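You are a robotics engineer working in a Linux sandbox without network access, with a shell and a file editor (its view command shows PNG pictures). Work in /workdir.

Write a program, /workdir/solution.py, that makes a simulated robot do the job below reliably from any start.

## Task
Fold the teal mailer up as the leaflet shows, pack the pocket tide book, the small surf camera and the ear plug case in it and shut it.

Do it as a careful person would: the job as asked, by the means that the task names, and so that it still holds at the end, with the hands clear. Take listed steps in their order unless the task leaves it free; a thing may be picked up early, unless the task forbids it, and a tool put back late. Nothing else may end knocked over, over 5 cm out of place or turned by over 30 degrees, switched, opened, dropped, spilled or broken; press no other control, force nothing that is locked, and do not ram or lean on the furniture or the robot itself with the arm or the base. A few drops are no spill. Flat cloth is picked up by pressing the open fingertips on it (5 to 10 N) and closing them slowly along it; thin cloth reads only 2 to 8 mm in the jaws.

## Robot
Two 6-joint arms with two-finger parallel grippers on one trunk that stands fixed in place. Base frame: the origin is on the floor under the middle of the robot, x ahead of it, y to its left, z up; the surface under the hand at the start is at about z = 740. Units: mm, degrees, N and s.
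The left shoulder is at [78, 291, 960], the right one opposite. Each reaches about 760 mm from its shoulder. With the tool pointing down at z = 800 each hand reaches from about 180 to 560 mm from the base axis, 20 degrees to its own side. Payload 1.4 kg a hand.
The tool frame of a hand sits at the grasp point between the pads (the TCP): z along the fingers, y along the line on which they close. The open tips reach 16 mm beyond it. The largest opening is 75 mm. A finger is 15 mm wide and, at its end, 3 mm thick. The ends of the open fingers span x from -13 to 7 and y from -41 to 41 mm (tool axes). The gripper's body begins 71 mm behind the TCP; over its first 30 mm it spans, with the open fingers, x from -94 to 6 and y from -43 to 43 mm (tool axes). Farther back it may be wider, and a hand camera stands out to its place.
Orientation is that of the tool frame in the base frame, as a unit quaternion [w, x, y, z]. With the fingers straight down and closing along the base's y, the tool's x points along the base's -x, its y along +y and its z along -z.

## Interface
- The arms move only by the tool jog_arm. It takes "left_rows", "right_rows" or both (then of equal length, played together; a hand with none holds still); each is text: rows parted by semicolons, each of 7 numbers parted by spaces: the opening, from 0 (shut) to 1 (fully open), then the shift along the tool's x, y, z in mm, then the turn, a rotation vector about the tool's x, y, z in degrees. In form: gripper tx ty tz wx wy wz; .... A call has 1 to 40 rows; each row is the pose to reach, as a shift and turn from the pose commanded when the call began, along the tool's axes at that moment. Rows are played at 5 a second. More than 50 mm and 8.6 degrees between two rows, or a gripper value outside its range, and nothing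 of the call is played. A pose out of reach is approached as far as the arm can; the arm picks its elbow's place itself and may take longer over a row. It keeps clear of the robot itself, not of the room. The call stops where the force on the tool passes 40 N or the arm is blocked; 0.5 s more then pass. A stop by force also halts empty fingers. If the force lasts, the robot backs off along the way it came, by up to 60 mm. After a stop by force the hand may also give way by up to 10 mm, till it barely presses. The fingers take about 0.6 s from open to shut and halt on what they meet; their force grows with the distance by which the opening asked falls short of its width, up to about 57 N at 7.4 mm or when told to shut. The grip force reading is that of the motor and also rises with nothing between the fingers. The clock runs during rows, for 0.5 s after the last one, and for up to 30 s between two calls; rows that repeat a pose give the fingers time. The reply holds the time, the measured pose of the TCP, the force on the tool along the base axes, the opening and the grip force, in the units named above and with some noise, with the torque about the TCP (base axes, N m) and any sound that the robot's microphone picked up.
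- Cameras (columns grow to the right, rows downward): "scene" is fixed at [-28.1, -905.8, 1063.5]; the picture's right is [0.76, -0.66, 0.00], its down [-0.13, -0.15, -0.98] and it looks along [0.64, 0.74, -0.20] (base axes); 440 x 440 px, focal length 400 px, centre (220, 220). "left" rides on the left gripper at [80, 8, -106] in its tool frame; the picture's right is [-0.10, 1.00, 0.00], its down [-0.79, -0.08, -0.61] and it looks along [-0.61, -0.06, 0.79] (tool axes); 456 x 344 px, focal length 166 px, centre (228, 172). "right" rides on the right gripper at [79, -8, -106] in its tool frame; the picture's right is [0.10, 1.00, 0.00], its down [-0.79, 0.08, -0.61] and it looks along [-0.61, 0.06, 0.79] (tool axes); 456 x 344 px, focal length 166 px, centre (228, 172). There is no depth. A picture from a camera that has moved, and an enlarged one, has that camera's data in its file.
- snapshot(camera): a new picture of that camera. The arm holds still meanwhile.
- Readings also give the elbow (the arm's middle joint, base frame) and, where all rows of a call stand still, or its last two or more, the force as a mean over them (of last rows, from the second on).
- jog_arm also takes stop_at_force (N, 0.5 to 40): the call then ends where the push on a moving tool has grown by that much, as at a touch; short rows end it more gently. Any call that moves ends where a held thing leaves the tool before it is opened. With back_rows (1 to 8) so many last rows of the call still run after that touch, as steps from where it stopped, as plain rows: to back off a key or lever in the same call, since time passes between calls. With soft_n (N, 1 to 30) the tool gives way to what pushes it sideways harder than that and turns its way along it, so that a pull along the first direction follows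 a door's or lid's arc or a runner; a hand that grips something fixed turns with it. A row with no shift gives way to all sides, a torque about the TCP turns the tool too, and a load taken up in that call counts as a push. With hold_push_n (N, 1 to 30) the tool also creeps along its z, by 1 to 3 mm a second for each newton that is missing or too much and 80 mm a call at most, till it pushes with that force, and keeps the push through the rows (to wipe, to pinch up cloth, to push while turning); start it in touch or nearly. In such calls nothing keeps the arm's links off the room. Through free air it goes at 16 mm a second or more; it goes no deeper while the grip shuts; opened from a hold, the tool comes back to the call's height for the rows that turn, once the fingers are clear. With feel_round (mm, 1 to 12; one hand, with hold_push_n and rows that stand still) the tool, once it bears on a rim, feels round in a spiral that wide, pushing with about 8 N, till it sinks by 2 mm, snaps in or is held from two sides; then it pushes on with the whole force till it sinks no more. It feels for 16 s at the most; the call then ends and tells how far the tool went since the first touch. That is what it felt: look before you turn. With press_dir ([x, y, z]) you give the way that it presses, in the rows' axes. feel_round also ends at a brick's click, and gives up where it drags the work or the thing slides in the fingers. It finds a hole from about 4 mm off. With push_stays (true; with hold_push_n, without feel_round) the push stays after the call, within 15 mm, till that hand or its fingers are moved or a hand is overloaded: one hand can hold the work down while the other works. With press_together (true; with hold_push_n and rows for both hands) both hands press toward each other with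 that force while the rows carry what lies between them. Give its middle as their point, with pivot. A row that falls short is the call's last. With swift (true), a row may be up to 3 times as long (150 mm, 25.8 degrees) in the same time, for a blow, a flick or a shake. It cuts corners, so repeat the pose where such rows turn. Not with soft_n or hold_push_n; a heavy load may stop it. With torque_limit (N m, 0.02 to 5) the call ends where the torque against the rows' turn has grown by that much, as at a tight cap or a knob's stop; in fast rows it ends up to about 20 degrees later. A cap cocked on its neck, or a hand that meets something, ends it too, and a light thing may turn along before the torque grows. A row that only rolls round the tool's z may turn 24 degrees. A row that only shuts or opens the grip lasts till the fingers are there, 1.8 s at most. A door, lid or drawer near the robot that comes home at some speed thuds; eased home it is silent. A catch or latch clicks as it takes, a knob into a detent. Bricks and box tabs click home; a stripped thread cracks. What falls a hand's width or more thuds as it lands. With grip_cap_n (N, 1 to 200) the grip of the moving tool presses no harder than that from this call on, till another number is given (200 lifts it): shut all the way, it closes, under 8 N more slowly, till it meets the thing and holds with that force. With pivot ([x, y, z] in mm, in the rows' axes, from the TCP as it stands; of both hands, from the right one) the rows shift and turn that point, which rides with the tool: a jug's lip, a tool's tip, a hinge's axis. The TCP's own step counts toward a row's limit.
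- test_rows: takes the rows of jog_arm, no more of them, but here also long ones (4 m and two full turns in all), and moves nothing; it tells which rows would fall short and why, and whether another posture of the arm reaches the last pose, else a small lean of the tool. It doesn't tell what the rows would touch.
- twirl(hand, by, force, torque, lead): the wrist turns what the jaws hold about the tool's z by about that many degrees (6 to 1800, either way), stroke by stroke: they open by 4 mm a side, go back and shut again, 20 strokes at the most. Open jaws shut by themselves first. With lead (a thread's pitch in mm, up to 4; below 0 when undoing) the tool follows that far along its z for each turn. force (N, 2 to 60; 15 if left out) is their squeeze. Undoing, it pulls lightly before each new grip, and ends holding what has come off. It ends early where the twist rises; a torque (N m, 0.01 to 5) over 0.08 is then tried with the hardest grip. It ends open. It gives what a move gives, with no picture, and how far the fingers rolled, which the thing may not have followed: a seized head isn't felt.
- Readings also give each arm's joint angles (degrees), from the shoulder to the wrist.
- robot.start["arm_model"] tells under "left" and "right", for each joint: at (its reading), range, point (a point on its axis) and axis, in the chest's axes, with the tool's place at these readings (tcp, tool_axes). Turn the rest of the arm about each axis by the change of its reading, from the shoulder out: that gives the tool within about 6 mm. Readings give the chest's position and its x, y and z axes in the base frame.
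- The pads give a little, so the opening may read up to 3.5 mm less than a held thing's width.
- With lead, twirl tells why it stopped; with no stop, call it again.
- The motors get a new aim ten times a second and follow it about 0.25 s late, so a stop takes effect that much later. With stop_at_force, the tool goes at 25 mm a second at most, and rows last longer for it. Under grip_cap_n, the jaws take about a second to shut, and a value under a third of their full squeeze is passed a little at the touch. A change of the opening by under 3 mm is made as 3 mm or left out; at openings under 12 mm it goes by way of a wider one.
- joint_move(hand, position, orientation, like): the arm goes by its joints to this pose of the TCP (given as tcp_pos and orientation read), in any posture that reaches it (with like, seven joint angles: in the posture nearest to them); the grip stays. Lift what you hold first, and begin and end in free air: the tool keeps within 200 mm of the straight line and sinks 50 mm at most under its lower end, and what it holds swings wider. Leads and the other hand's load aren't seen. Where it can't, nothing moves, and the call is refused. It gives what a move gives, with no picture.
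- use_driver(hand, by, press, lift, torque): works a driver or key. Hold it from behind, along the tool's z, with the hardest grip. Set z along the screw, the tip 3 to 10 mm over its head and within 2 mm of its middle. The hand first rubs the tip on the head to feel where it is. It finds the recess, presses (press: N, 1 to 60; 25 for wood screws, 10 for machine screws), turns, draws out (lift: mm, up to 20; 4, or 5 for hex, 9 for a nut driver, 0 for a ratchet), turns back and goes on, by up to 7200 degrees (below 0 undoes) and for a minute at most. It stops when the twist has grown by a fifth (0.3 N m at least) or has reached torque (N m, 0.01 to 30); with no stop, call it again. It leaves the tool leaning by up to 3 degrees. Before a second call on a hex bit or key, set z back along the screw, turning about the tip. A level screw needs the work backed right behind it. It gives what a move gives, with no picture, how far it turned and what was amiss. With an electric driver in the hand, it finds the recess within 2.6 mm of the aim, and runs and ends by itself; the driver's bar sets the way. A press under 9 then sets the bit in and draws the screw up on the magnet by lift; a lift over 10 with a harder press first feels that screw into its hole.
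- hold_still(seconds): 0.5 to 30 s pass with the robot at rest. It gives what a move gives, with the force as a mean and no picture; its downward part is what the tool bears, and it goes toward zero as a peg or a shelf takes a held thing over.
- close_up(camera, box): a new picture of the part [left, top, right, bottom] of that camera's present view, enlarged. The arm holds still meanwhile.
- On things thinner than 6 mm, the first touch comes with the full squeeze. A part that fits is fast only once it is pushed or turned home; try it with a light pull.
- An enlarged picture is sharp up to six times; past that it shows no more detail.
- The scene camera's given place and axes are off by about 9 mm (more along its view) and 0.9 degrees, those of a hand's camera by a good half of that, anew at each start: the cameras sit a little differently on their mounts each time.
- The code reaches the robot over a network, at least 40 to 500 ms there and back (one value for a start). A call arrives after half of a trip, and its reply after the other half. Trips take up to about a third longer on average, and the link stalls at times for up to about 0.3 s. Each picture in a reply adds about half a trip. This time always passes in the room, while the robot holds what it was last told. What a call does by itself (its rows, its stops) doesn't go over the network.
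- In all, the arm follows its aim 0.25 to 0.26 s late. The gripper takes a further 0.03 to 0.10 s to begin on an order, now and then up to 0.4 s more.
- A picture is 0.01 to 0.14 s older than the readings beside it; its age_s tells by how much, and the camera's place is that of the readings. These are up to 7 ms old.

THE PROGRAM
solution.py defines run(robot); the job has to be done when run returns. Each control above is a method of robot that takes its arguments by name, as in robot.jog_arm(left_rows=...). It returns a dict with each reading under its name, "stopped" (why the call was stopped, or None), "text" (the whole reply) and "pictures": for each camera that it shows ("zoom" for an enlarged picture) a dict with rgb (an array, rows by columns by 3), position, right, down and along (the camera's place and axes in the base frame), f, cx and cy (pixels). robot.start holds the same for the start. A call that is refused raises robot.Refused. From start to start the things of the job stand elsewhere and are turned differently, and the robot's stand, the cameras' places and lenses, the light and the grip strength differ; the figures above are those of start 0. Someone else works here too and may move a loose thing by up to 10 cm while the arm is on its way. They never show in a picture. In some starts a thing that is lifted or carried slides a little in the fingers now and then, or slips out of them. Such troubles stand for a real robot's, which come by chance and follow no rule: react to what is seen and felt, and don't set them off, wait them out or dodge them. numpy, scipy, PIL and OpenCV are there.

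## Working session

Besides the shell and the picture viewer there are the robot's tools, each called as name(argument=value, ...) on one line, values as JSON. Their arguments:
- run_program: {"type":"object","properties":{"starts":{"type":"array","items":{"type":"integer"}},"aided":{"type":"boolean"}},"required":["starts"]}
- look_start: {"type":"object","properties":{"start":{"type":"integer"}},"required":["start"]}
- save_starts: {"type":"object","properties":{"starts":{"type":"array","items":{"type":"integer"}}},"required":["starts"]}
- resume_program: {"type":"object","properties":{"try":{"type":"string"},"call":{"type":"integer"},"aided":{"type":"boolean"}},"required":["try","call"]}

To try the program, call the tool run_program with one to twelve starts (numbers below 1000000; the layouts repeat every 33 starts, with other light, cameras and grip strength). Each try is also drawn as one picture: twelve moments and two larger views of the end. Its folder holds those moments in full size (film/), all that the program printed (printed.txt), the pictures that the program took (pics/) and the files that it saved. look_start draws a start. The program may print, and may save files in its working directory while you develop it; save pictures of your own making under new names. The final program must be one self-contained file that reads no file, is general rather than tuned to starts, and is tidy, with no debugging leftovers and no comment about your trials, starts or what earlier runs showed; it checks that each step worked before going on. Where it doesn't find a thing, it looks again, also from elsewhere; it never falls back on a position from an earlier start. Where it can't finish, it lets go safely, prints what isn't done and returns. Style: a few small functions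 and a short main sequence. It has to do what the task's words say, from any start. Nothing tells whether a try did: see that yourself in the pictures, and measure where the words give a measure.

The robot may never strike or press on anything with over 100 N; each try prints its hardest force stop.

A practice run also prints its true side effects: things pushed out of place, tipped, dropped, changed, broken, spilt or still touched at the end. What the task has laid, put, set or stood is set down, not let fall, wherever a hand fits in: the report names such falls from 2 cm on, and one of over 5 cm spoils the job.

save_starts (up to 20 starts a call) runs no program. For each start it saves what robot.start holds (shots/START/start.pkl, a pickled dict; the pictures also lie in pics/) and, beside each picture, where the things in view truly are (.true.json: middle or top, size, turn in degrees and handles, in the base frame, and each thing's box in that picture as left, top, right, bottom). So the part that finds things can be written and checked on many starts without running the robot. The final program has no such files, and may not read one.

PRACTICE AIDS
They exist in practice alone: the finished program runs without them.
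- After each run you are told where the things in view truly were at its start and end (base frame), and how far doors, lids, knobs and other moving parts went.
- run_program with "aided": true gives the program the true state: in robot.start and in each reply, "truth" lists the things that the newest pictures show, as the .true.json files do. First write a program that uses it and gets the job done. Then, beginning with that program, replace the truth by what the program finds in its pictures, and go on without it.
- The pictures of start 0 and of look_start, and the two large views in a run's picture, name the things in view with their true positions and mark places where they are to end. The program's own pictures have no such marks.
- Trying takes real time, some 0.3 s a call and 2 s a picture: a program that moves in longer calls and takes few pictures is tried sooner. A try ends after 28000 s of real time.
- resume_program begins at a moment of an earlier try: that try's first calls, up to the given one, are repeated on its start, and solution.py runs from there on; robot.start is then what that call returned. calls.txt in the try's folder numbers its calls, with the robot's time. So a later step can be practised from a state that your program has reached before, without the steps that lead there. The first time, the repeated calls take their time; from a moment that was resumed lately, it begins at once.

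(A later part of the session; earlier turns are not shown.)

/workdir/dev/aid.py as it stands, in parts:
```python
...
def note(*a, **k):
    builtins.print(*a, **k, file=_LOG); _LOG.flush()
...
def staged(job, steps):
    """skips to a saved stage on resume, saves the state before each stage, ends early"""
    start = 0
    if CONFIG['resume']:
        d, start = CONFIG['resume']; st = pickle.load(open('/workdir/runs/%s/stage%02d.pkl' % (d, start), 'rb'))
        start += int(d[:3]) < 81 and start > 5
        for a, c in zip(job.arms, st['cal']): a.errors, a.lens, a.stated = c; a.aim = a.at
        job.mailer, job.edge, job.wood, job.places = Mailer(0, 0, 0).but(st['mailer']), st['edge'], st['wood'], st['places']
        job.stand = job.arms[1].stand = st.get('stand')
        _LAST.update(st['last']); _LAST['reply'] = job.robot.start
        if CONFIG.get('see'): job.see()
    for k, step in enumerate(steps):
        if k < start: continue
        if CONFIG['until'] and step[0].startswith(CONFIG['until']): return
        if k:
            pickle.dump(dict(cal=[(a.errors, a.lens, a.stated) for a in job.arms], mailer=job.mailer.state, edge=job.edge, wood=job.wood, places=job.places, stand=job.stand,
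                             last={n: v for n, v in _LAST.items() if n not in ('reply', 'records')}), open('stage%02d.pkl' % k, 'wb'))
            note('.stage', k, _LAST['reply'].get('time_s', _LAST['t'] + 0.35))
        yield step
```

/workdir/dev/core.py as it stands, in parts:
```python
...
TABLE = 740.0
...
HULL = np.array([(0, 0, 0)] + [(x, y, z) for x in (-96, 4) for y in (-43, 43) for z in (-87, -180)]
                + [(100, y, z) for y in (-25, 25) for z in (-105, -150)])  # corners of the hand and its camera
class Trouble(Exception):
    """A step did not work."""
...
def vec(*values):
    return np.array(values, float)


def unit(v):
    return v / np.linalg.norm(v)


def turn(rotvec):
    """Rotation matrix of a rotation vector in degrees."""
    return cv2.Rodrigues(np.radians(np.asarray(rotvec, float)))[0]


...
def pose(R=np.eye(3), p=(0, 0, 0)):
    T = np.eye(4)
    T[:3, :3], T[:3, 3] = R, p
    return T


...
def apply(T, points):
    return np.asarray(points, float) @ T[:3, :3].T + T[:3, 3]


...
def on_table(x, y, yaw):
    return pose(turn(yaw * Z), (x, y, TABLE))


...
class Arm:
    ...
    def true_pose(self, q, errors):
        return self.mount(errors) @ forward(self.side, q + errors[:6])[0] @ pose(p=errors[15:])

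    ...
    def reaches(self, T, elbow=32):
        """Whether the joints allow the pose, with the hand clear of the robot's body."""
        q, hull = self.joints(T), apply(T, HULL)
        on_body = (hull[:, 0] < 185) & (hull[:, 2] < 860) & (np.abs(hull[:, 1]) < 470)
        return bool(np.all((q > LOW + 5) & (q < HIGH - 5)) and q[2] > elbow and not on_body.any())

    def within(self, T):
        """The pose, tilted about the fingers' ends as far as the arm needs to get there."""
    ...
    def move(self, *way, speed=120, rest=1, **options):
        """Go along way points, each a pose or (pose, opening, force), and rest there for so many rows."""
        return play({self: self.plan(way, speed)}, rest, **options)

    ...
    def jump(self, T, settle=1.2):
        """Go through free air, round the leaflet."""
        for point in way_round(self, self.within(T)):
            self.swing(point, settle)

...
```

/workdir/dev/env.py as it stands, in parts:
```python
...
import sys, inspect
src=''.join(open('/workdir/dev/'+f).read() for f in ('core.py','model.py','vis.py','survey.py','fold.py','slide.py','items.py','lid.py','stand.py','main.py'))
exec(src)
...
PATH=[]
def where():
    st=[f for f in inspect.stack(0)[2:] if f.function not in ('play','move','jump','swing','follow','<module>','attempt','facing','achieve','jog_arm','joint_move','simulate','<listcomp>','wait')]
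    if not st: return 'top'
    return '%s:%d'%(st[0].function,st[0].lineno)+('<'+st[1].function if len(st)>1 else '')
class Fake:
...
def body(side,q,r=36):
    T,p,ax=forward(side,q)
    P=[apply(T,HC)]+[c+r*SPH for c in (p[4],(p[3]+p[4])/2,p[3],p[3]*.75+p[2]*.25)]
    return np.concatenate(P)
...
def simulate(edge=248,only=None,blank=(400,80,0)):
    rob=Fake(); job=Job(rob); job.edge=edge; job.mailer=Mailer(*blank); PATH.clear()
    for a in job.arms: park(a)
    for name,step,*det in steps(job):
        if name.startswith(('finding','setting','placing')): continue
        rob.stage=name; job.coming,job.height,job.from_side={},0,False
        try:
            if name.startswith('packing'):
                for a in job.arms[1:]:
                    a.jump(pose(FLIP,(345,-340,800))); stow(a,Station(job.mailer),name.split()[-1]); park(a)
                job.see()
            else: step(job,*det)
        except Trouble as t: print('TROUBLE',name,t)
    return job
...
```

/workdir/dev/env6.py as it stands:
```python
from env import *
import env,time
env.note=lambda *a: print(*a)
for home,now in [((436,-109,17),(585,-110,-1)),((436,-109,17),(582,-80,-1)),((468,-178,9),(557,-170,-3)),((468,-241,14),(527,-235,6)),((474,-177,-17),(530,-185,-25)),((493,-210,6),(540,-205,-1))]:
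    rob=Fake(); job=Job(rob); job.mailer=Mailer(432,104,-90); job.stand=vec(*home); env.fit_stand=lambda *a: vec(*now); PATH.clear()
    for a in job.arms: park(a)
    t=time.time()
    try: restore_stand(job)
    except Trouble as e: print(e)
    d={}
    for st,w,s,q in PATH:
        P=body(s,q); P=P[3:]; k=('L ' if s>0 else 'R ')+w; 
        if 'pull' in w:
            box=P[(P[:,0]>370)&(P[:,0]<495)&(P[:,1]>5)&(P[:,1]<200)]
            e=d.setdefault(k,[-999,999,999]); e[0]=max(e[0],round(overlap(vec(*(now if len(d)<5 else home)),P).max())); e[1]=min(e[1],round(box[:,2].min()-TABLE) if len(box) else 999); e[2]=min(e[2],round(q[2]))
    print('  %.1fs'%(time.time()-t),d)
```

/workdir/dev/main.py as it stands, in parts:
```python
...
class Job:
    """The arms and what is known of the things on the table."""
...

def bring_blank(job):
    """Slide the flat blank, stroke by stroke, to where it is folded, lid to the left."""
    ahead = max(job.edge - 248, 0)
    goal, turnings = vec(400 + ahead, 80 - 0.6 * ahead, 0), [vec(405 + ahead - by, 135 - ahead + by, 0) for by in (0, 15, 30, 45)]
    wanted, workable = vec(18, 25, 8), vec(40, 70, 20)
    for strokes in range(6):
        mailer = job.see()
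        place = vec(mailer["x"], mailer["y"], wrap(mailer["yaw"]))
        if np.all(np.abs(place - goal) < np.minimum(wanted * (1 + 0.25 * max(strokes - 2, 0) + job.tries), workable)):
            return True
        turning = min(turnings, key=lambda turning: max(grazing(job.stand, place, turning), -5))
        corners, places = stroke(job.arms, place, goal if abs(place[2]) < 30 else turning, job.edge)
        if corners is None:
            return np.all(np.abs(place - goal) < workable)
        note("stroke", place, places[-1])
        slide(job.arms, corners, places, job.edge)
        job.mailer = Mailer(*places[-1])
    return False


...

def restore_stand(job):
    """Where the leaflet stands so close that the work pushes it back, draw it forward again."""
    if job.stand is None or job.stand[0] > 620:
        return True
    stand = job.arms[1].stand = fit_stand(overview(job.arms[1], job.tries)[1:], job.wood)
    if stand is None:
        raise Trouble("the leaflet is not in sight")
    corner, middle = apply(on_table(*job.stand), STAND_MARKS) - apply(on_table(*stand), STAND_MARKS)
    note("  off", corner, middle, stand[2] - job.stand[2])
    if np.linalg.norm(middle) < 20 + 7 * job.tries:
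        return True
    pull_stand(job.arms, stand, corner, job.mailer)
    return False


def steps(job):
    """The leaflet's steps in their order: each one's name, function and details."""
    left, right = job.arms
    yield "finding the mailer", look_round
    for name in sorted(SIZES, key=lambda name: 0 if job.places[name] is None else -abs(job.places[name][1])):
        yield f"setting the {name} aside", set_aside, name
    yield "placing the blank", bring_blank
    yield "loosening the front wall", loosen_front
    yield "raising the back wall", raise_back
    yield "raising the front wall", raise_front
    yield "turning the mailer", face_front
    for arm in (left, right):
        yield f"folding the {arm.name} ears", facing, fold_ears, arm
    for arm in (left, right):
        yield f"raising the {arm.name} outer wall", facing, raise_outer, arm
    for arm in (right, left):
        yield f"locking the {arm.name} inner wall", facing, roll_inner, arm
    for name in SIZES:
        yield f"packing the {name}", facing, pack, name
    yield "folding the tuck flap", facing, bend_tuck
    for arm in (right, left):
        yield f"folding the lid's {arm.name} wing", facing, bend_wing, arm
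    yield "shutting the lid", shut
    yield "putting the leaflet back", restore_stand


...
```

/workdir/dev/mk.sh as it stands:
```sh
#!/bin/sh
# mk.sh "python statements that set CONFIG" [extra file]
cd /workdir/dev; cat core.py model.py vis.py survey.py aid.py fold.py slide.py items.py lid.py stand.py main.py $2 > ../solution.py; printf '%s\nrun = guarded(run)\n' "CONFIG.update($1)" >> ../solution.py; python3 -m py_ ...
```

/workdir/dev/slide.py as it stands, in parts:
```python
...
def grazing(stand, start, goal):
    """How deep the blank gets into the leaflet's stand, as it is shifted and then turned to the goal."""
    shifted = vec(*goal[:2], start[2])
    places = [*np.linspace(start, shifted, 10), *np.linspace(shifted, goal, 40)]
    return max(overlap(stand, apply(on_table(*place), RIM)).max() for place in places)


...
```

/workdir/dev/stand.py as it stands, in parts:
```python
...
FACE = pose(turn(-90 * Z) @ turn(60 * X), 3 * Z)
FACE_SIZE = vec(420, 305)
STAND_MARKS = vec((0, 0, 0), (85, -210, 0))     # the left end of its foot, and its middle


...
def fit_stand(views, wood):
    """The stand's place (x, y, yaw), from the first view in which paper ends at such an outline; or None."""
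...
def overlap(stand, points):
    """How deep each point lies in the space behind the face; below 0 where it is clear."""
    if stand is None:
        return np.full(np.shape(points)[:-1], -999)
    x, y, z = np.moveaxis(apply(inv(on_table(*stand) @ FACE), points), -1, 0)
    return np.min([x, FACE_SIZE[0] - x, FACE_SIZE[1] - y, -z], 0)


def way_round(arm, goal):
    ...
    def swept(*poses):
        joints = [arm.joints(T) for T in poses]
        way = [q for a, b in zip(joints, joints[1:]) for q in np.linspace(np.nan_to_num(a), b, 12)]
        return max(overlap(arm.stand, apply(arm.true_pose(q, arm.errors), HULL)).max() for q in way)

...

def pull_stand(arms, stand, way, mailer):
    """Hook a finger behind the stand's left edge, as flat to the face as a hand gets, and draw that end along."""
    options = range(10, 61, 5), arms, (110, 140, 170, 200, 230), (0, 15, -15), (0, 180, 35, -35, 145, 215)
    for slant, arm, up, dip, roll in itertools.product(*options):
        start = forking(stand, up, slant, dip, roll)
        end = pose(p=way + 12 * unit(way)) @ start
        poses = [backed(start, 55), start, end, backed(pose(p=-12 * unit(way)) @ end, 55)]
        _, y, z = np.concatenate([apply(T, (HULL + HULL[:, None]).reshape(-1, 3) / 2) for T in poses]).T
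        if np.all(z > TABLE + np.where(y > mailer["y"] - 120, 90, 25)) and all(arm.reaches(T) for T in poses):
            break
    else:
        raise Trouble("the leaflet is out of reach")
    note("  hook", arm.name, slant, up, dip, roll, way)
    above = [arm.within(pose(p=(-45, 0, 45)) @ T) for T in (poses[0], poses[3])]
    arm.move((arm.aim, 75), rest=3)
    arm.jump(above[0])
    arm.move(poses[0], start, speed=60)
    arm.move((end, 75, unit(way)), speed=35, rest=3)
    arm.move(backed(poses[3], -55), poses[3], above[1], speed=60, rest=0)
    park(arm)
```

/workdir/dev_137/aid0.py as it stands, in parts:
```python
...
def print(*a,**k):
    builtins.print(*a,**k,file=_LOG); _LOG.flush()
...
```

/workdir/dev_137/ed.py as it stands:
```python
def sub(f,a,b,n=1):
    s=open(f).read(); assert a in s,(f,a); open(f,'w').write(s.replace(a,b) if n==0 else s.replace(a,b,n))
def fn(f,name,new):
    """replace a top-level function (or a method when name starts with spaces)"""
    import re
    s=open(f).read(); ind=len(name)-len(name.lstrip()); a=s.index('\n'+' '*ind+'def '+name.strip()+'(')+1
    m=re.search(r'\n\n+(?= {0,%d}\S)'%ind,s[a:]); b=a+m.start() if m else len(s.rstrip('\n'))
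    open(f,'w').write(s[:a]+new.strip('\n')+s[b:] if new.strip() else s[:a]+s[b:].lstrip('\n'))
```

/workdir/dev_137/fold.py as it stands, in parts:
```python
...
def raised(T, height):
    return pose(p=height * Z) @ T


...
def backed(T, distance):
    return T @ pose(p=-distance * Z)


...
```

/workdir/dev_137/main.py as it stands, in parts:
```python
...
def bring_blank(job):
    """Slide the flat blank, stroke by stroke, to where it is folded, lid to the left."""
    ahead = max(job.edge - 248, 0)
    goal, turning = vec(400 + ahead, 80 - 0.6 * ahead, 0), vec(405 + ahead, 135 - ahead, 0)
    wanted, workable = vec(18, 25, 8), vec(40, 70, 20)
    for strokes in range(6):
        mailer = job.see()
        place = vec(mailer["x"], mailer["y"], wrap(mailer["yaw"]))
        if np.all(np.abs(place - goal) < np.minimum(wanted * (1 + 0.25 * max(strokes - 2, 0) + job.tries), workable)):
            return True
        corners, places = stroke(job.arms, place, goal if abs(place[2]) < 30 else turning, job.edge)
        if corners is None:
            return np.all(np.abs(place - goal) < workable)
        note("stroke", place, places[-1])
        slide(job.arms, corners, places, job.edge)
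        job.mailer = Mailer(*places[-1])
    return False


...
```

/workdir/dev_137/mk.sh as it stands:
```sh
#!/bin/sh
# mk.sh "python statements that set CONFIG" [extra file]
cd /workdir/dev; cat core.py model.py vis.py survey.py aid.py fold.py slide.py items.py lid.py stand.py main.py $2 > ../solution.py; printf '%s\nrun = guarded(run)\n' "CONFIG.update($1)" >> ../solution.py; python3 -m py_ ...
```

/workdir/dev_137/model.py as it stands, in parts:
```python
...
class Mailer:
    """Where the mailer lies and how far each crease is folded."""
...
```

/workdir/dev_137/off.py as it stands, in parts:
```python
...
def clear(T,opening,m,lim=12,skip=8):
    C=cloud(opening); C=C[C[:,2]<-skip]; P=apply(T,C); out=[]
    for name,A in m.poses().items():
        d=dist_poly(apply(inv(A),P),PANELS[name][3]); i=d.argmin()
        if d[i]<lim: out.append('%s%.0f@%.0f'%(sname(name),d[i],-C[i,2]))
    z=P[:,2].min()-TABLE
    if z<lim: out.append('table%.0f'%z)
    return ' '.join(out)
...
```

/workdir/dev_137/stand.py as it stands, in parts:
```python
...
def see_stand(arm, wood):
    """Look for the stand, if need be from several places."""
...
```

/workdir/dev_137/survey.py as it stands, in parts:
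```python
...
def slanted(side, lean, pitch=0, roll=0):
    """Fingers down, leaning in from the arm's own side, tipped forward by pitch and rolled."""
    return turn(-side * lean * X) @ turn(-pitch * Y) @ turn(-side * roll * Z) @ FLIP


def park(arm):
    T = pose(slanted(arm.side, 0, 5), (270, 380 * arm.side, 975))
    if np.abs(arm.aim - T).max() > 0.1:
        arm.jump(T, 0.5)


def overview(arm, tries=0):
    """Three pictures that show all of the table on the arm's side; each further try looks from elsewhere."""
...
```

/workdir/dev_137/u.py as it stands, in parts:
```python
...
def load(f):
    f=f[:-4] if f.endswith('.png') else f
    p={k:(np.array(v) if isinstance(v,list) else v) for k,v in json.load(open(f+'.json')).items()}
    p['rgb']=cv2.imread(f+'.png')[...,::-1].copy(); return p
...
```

```bash
cd /workdir; awk '/^stroke/{on=1} /OK placing/{on=0} on' runs/139_start427/log.txt | cut -c1-190 | grep "touch\|stroke\|see\|l\[.* r\[" | head -40; grep -n -B12 -A3 "TROUBLE raise_front" runs/139_start427/log.txt | cut -c1-200
```

```text
stroke [483.4 -53.    2.5] [400.  80.   0.]
  touch left -3.0 5.8
  touch right -3.0 2.7
.t238 l[284.6 117.5 744.5] e[ 25.6 -23.5   2.8] F[ 2. -5.  6.] w0 r[544.9  21.7 749.3] e[3.9 2.7 7.8] F[5. 4. 4.] w0 M(446 52 0 t0)
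.t240 l[250.3 145.5 786.7] e[-0.7 -3.5  0.2] F[-0. -0. -2.] w0 r[550.7   8.8 784.1] e[ 1.7 -2.2 -2.4] F[-0.  0. -2.] w0
 see (436 43 -1) err(4 0 0)
stroke [439.7  43.1  -0.4] [400.  80.   0.]
  touch left -3.0 3.5
  touch right -3.0 3.2
.t275 l[277.7 121.9 745. ] e[ 18.7 -19.1   3.5] F[ 2. -1.  4.] w0 r[546.7  30.4 751.6] e[ 5.7 11.4 10.1] F[3. 2. 0.] w0 M(441 65 1 t0)
.t277 l[251.4 145.1 787.2] e[ 0.4 -3.9  0.7] F[ 0. -1. -0.] w0 r[549.1   9.6 784.7] e[ 0.1 -1.4 -1.8] F[-2. -2. -3.] w0
 see (431 57 0) err(3 0 0)
stroke [434.   56.9   0.6] [400.  80.   0.]
  touch left -3.0 3.6
  touch right -3.0 3.2
.t312 l[281.2 124.9 745. ] e[ 22.2 -16.1   3.5] F[ 1. -5.  6.] w0 r[554.   10.8 749.2] e[13.  -8.2  7.7] F[3. 1. 3.] w0 M(440 69 1 t0)
.t314 l[251.6 147.6 787. ] e[ 0.6 -1.4  0.5] F[-0. -0. -2.] w0 r[550.3   8.2 783.1] e[ 1.3 -2.8 -3.4] F[ 4.  3. -2.] w0
 see (428 62 0) err(3 0 -0)
stroke [431.1  62.2   0.1] [400.  80.   0.]
  touch left -3.0 3.7
  touch right -3.0 3.3
.t349 l[274.4 132.6 745.2] e[15.4 -8.4  3.7] F[ 1. -2.  6.] w0 r[553.7  14.1 748.3] e[12.7 -4.9  6.6] F[6. 2. 2.] w0 M(432 76 0 t0)
.t351 l[251.8 148.3 786.8] e[ 0.8 -0.7  0.3] F[ 0. -0. -2.] w0 r[549.1   7.9 782.5] e[ 0.1 -3.1 -4. ] F[ 0.  0. -2.] w0 M(430 76 0 t0)
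 see (419 68 -1) err(3 1 -0)
202- see (418 63 -1) err(1 -2 -0) ba87/86
203-OK raising the back wall t504
204-.stage 7 503.9
205-.t508 l[311.7 232.9 994.2] e[-1.1 -0.1 -0.8] F[2. 0. 0.] w0
206-.t511 l[370.6  75.3 799.2] e[-4.3  4.4 -4.8] F[-3.  2.  0.] w0
207-.t513 l[372.4  78.3 751.2] e[-2.6  1.5 -2.8] F[-2.  1.  1.] w0 ba85
208-.t515 l[368.6  76.7 745.4] e[-6.4 -0.2  1.4] F[-2.  2. 20.] w0
209-  touch left -13.0 3.7
210-  via right [ 341.1 -163.8  872.9] [ 446.7 -109.4  810. ] 6 -10 -6
211-.t518 r[ 344.2 -165.1  874.3] e[ 3.1 -1.3  1.4] F[ 1. -1.  0.] w0 H[-3.  3. 20.]
212-.t521 r[ 453.5 -112.2  818.2] e[ 6.8 -2.7  8.2] F[-3. -1.  1.] w0 H[-2.  3. 18.]
213-.t523 r[ 455.5 -103.   788. ] e[0. 0. 0.] F[0. 0. 0.] w0 |the right forearm leant on something, up to 11 N |stopped in row 4 (right hand): the arm was blocked; the commanded pose is now the measur
214:TROUBLE raise_front stopped in row 4 (right hand): the arm was blocked; the commanded pose is now the measured one
215-AGAIN raising the front wall
216-.t524 r[ 455.5 -103.   788. ] e[0. 0. 0.] F[-1.  0.  1.] w0
217-.t526 r[ 455.2 -102.7  787.6] e[-0.3  0.3 -0.5] F[-3. -1.  1.] w0
```

```bash
cd /workdir; for d in runs/1[23]?_start*; do f=$d/log.txt; [ -f $f ] || continue; n=$(grep -c leant $f); [ $n -gt 0 ] && { s=${d##*start}; echo "== ${d##*/} L$((s%33)) $n"; awk '/^.stage/{st=$2} /leant/{match($0,/the [a-z]* [a-z ]*leant[^|]*/); print "   st" st, substr($0,1,34), substr($0,RSTART,RLENGTH)}' $f | head -4; }; done 2>/dev/null | head -70; grep -h "^stroke" runs/135_start328/log.txt runs/131_start204/log.txt
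```

```text
== 120_start45 L12 2
   st7 .t442 r[436.2 -48.5 748.8] e[2.  2 the right forearm leant on something, up to 11 N
   st10 .t684 r[524.6 -15.1 763.7] e[-2.1  the right forearm leant on something, up to 5 N
== 131_start207 L9 2
   st7 .t434 r[441.8 -50.8 747.1] e[-0.7  the right forearm leant on something, up to 7 N
   st19 .t1305 r[503.3 -31.4 849.8] e[-2.8 the right forearm leant on something, up to 5 N
== 131_start210 L12 2
   st7 .t448 r[439.8 -56.8 747.7] e[ 0.1  the right forearm leant on something, up to 8 N
   st19 .t1280 r[509.3 -23.7 847.9] e[-2.  the right forearm leant on something, up to 4 N
== 135_start318 L21 1
   st7 .t353 r[453.9 -43.9 747. ] e[-3.6  the right forearm leant on something, up to 5 N
== 139_start421 L25 1
   st7 .t427 r[441.5 -55.2 746.1] e[-2.5  the right forearm leant on something, up to 12 N
== 139_start427 L31 2
   st7 .t523 r[ 455.5 -103.   788. ] e[0. the right forearm leant on something, up to 11 N 
   st10 .t817 r[526.  -17.  762.3] e[-2.3  the right forearm leant on something, up to 7 N
stroke [482.4 -53.7   2.4] [400.  80.   0.]
stroke [484.3 -48.1   4.2] [400.  80.   0.]
stroke [316.8  39.9 -74.7] [405. 135.  -0.]
stroke [380.5  91.9 -28.8] [400.  80.  -0.]
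stroke [387.3  61.1 -10.8] [400.  80.  -0.]
```

```bash
cd /workdir; grep -A8 "  hook" runs/139_start402/log.txt runs/139_start421/log.txt -h | cut -c1-150; cat dev/rs.sh; dev/rs.sh 139 2>/dev/null | tail -8
```

```text
  hook left 40 170 -15 145 [-154.  -27.    0.]
.t1546 l[273.4 381.2 973.9] e[ 3.4  1.2 -1.1] F[2. 1. 1.] w75
.t1549 l[603.2 -71.4 959.2] e[-2.1  0.7  2.1] F[-3.  0.  1.] w75
.t1552 l[ 683.7 -114.5  908.5] e[-1.4 -0.1  1.2] F[-12.   7.   2.] w75
.t1558 l[ 514.4 -144.8  897.6] e[-4.8 -1.3 -9.7] F[ 4. -2. -2.] w75
.t1562 l[451.7 -98.9 957.3] e[0.5 0.2 0.2] F[ 2. -2. -2.] w75
.t1564 l[269.3 378.9 971.1] e[-0.7 -1.1 -3.9] F[-0. -1. -1.] w75
AGAIN putting the leaflet back
.t1568 r[ 289.8 -256.1  920.5] e[-0.2 -1.1  0.5] F[-4. -1. -1.] w0
--
  hook left 10 140 0 145 [-14.  31.   0.]
.t1576 l[269.6 379.2 971.8] e[-0.4 -0.8 -3.2] F[ 0. -0. -1.] w75
.t1580 l[ 456.2 -100.5  940. ] e[ 2.5 -1.7  7.4] F[-0.  1.  2.] w75
.t1583 l[ 520.3 -149.2  882. ] e[-1.2 -0.6 -0.8] F[-3.  3.  2.] w75
.t1586 l[ 502.4 -104.   878.5] e[-0.2  2.6 -4.3] F[ 2. -2. -2.] w75
.t1589 l[439.3 -68.4 931.8] e[-0.3 -0.6 -0.8] F[ 5. -2. -4.] w75
.t1592 l[270.1 379.1 970.6] e[ 0.1 -0.9 -4.4] F[-1. -1. -1.] w75
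AGAIN putting the leaflet back
.t1594 r[ 289.1 -349.5  919.8] e[-0.9  0.5 -0.2] F[-3. -0. -1.] w0
--
  hook left 50 140 -15 215 [-66.  -1.   0.]
.t1583 l[272.9 380.8 973.8] e[ 2.9  0.8 -1.2] F[1. 2. 0.] w74
.t1586 l[ 527.1 -190.3  907.1] e[-1.9  2.   2.3] F[-3.  2.  1.] w74
.t1589 l[ 598.1 -241.3  854.2] e[ 0.1 -0.   2.4] F[-5.  5.  2.] w74
.t1593 l[ 517.6 -241.6  840.9] e[ -2.3   0.8 -10.9] F[ 5. -2. -3.] w75
.t1596 l[ 461.7 -194.1  904.2] e[-1.3 -0.7 -0.6] F[ 4. -3. -2.] w74
.t1599 l[272.8 379.9 974. ] e[ 2.8 -0.1 -1. ] F[3. 1. 1.] w74
AGAIN putting the leaflet back
.t1602 r[ 289.4 -256.8  919.9] e[-0.6 -1.8 -0.1] F[-3. -1. -1.] w0
#!/bin/sh
# rs.sh RUN -> stage numbers with their call numbers
d=$(ls -d /workdir/runs/$(printf %03d $1)_* | head -1); [ -n "$2" ] && d=$(ls -d /workdir/runs/$(printf %03d $1)_start$2)
python3 - $d <<'P'
import sys,re
d=sys.argv[1]; calls=[(int(l.split()[0]),float(l.split()[1])) for l in open(d+'/calls.txt') if l[0].isdigit()]
out=[]
for l in open(d+'/log.txt'):
    if l.startswith('.stage'):
        k,t=l.split()[1:]; out.append('%s:%d'%(k,min(calls,key=lambda c:abs(c[1]-float(t)))[0]))
print(d.split('/')[-1],*out)
P
139_start402 1:102 2:122 3:140 4:140 5:252 6:309 7:346 8:375 9:393 10:450 11:505 12:535 13:563 14:600 15:637 16:672 17:707 18:744 19:775 20:809 21:845 22:893
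```

View /workdir/runs/139_start402/film.png

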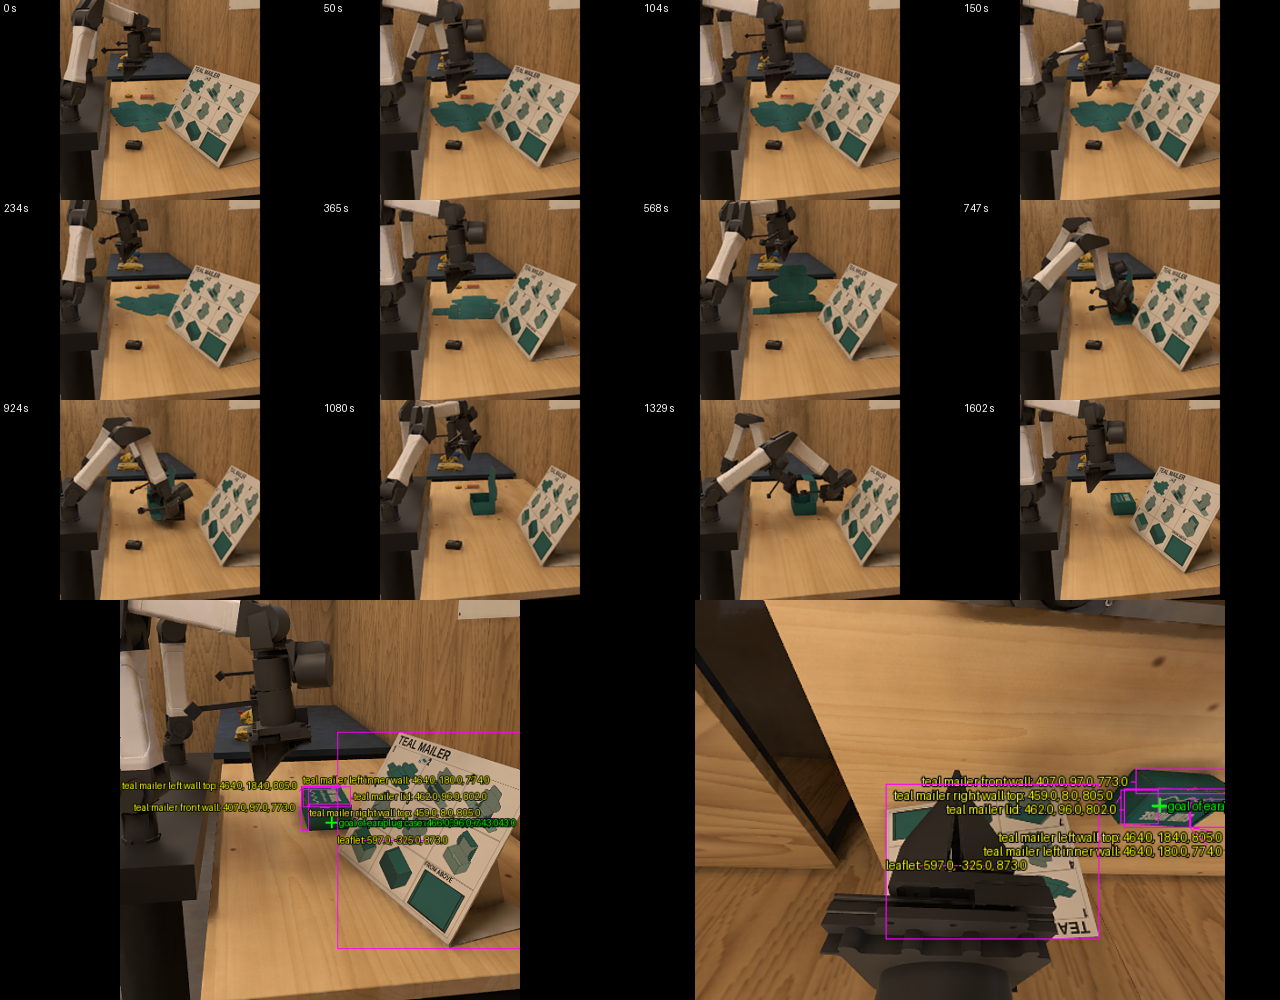

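```bash
cd /workdir/dev; python3 - <<'EOF'
from ed import *
# drop the turning-centre choice
sub('main.py','''    goal, turnings = vec(400 + ahead, 80 - 0.6 * ahead, 0), [vec(405 + ahead - by, 135 - ahead + by, 0) for by in (0, 15, 30, 45)]
''','''    goal, turning = vec(400 + ahead, 80 - 0.6 * ahead, 0), vec(405 + ahead, 135 - ahead, 0)
''')
sub('main.py','''        turning = min(turnings, key=lambda turning: max(grazing(job.stand, place, turning), -5))
''','')
fn('slide.py','grazing','')
sub('stand.py','''        return max(overlap(arm.stand, apply(arm.true_pose(q, arm.errors), HULL)).max() for q in way)''',
 '''        return max(overlap(arm.stand, apply(arm.true_pose(q, arm.errors), [*HULL, WRIST_MOTOR])).max() for q in way)''')
sub('stand.py','''STAND_MARKS = vec((0, 0, 0), (85, -210, 0))     # the left end of its foot, and its middle
''','''WRIST_MOTOR = vec(-150, 0, -160)      # its outer end, tool frame
''')
fn('stand.py','forking','''
def crowding(stand):
    """How far the left end of the stand reaches into the space that the right hand needs for folding."""
    return 0 if stand is None else np.interp(stand[1], (-280, -230, -190, -130), (480, 515, 545, 570)) - stand[0]


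def push_stand(arm, distance):
    """Push the left end of the stand back with the fingertips; it turns about its right end."""
    frame = on_table(*arm.stand)
    near, end = (frame @ pose(slanted(arm.side, 0, 35), (ahead + 20, -30, 40)) for ahead in (-25, distance))
    arm.move((arm.aim, 0), rest=3)
    arm.jump(raised(backed(near, 40), 50))
    arm.move(near, speed=80, rest=0)
    arm.move((end, 0, 2 * frame[:3, 0]), speed=35, rest=3)
    arm.move(backed(end, 25), raised(backed(end, 150), 30), rest=0)
    arm.move((arm.aim, 75), rest=3)


def forking(stand, up, slant, dip, roll):
    """Open jaws round the left edge of the face, so far up; slanted off its plane, dipped and rolled."""
    R = turn(slant * Y) @ turn(-dip * Z) @ np.array([Y, Z, X]).T @ turn(roll * Z)
    return on_table(*stand) @ FACE @ pose(R, (0, up, -3)) @ pose(p=(0, 25 * np.sign(slant * R[2, 1]), 28))
''')
fn('stand.py','pull_stand','''
def pull_stand(arms, stand, home, mailer):
    """Draw the stand home by its left edge: gripped, or, where no hand gets in line with it, hooked by one finger."""
    way = vec(*(home - stand)[:2], 0)
    options = (0, *range(10, 61, 5)), arms, (110, 140, 170, 200, 230), (0, 15, -15), (0, 180, 35, -35, 145, 215)
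    for slant, arm, up, dip, roll in itertools.product(*options):
        start = forking(stand, up, slant, dip, roll)
        loose = pose(p=way) @ start if slant else forking(home, up, 0, dip, roll)
        end = pose(p=12 * np.sign(slant) * unit(way)) @ loose
        poses = [backed(start, 55), start, end, backed(loose, 55)]
        _, y, z = np.concatenate([apply(T, (HULL + HULL[:, None]).reshape(-1, 3) / 2) for T in poses]).T
        if np.all(z > TABLE + np.where(y > mailer["y"] - 120, 90, 25)) and all(arm.reaches(T) for T in poses):
            break
    else:
        raise Trouble("the leaflet is out of reach")
    note("  hook", arm.name, slant, up, dip, roll, way)
    above = [arm.within(pose(p=(-45, 0, 45)) @ T) for T in (poses[0], poses[3])]
    arm.move((arm.aim, 75), rest=3)
    arm.jump(above[0])
    arm.move(poses[0], start, speed=60)
    arm.move((start, 75 if slant else 0), rest=4)
    arm.move((end, None, unit(way)), speed=35, rest=3)
    arm.move((loose, 75), rest=4)
    arm.move(poses[3], above[1], speed=60, rest=0)
    park(arm)
''')
fn('main.py','restore_stand','''
def restore_stand(job):
    """Where the leaflet stood so close that it had to give way, draw it forward again."""
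    if job.stand is None or crowding(job.stand) < -50:
        return True
    stand = see_stand(job)
    was, now = (apply(on_table(*place), (85, -210, 0)) for place in (job.stand, stand))       # its middle
    note("  off", now - was, stand - job.stand)
    if np.linalg.norm(now - was) < 18 + 7 * job.tries:
        return True
    pull_stand(job.arms, stand, job.stand, job.mailer)
    return False
''')
sub('main.py','''def bring_blank(job):''','''def see_stand(job):
    """Look where the leaflet's stand is now; each further try looks from elsewhere."""
    arm = job.arms[1]
    stand = fit_stand(overview(arm, job.tries)[1:], job.wood)
    if stand is None:
        raise Trouble("the leaflet is not in sight")
    arm.stand = stand
    return stand


def make_room(job):
    """Push the leaflet's stand back for the time being, where it is in the way."""
    if crowding(job.stand) < 10:
        return True
    if job.tries:
        see_stand(job)
    if crowding(job.arms[1].stand) > 10:
        push_stand(job.arms[1], 0.9 * crowding(job.arms[1].stand))
    return crowding(see_stand(job)) < 30 + 30 * job.tries


def bring_blank(job):''')
sub('main.py','''    yield "placing the blank", bring_blank
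''','''    yield "making room beside the leaflet", make_room
    yield "placing the blank", bring_blank
''')
sub('aid.py',"job.stand = job.arms[1].stand = st.get('stand')","job.stand = st.get('stand'); job.arms[1].stand = st.get('now', job.stand); start += int(d[:3]) < 140 and start > 3")
sub('aid.py','stand=job.stand,','stand=job.stand, now=job.arms[1].stand,')
sub('env.py',"('finding','setting','placing')","('finding','setting','placing','making','putting')")
sub('env.py',"for c in (p[4],","for c in (p[4]+75*side*ax[4],p[4],")
EOF
cat >> env6.py <<'EOF'
lay=__import__('pickle').load(open('/workdir/dev/lay.pkl','rb'))
for L,o in sorted(lay.items()):
    if crowding(o['stand'])>-50:
        rob=Fake(); job=Job(rob); job.mailer=Mailer(*o['blank']); job.stand=job.arms[1].stand=o['stand']; env.fit_stand=lambda *a: vec(600,-100,0); PATH.clear()
        for a in job.arms: park(a)
        make_room(job); d={}
        for st,w,s,q in PATH:
            if 'push' in w:
                P=body(s,q); e=d.setdefault(w[11:15],[-999,999,999]); e[0]=max(e[0],round(overlap(o['stand'],P[3:]).max())); e[1]=min(e[1],round(P[3:,2].min()-TABLE)); e[2]=min(e[2],round(q[2]))
        print(L,o['stand'],round(crowding(o['stand'])),d)
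EOF
sed -i 's/for home,now in \[/for home,now in [((435,-106,17),(449,-137,16)),((476,-177,-17),(481,-203,-18)),/' env6.py; OMP_NUM_THREADS=1 python3 env6.py | cut -c1-220 | grep -v "^  0\.\|^  1\."
```

```text
  off [ 11. -33.   0.] [ 14. -31.  -1.]
  hook left 0 170 15 145 [-14.  31.   0.]
  off [  1. -26.   0.] [  5. -26.  -1.]
  hook left 15 170 -15 215 [-5. 26.  0.]
  off [ 88. -36.   0.] [149.  -1. -18.]
  hook left 35 140 -15 145 [-149.    1.    0.]
  off [85. -6.  0.] [146.  29. -18.]
  hook left 15 230 -15 -35 [-146.  -29.    0.]
  off [ 46. -12.   0.] [ 89.   8. -12.]
  hook left 35 110 -15 145 [-89.  -8.   0.]
  off [ 32. -11.   0.] [59.  6. -8.]
  hook right 25 110 0 180 [-59.  -6.   0.]
  off [24. -9.  0.] [56. -8. -8.]
  hook left 50 140 -15 215 [-56.   8.   0.]
  off [22. -6.  0.] [47.  5. -7.]
  hook left 30 140 -15 180 [-47.  -5.   0.]
1 [542. -97.  14.] 28 {'1394': [-368, 284, 107], '1395': [-105, 151, 96], '1396': [-40, 64, 95], '1397': [6, 65, 76], '1398': [-14, 85, 80], '1399': [-157, 226, 90]}
2 [ 601. -166.   11.] -46 {}
5 [582. -64. -13.] -12 {}
6 [ 436. -109.   17.] 134 {'1394': [-287, 284, 107], '1395': [-105, 151, 107], '1396': [-42, 64, 125], '1397': [69, 66, 79], '1398': [51, 85, 82], '1399': [-74, 226, 92]}
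9 [ 498. -219.    1.] 25 {'1394': [-287, 284, 107], '1395': [-105, 151, 107], '1396': [-41, 64, 119], '1397': [5, 66, 104], '1398': [-16, 83, 107], '1399': [-158, 228, 110]}
12 [ 493. -210.    6.] 37 {'1394': [-291, 284, 107], '1395': [-105, 151, 107], '1396': [-41, 64, 119], '1397': [14, 66, 102], '1398': [-7, 84, 105], '1399': [-149, 228, 108]}
17 [ 575. -151.    3.] -14 {}
21 [ 549. -189.    7.] -4 {}
22 None 0 {}
25 [ 474. -177.  -17.] 76 {'1394': [-197, 284, 107], '1395': [-105, 151, 107], '1396': [-42, 63, 120], '1397': [45, 66, 98], '1398': [23, 83, 100], '1399': [-119, 228, 101]}
26 [ 468. -178.    9.] 82 {'1394': [-278, 284, 107], '1395': [-105, 151, 107], '1396': [-42, 64, 124], '1397': [49, 66, 94], '1398': [28, 84, 97], '1399': [-114, 228, 103]}
29 [594. -63. -20.] -24 {}
31 [ 468. -241.   14.] 39 {'1394': [-276, 284, 107], '1395': [-105, 151, 107], '1396': [-42, 64, 125], '1397': [16, 66, 108], '1398': [-5, 83, 111], '1399': [-147, 227, 113]}
```

```bash
cd /workdir/dev; python3 - <<'EOF'
from ed import *
fn('main.py','make_room','''
def make_room(job):
    """Push the leaflet's stand back for the time being, where it is in the way; three tries must do."""
    arm = job.arms[1]
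    if crowding(arm.stand) < 10 or job.tries > 2:
        return True
    push_stand(arm, 0.9 * crowding(see_stand(job) if job.tries else arm.stand))
    return crowding(see_stand(job)) < 30
''')
EOF
cat > lf.sh <<'EOF'
#!/bin/sh
# lf.sh RUN: the leaflet's story in a dev run
for d in /workdir/runs/$1_*; do s=${d##*start}; echo "== ${d##*/} L$((s%33)) vias $(grep -c '  via' $d/log.txt)"; awk '/^.stage/{st=$2} /  stand|  off|  hook|TROUBLE|AGAIN|^stroke/{print substr($0,1,120)} /leant/{match($0,/the [a-z]* [a-z ]*leant[^|]*/); print "   st" st, substr($0,RSTART,RLENGTH)}' $d/log.txt; done
EOF
chmod +x lf.sh; OMP_NUM_THREADS=1 python3 env6.py | tail -3 | cut -c1-100; ./mk.sh ''
```

```text
26 [ 468. -178.    9.] 82 {'1394': [-278, 284, 107], '1395': [-105, 151, 107], '1396': [-42, 64, 124
29 [594. -63. -20.] -24 {}
31 [ 468. -241.   14.] 39 {'1394': [-276, 284, 107], '1395': [-105, 151, 107], '1396': [-42, 64, 125
```

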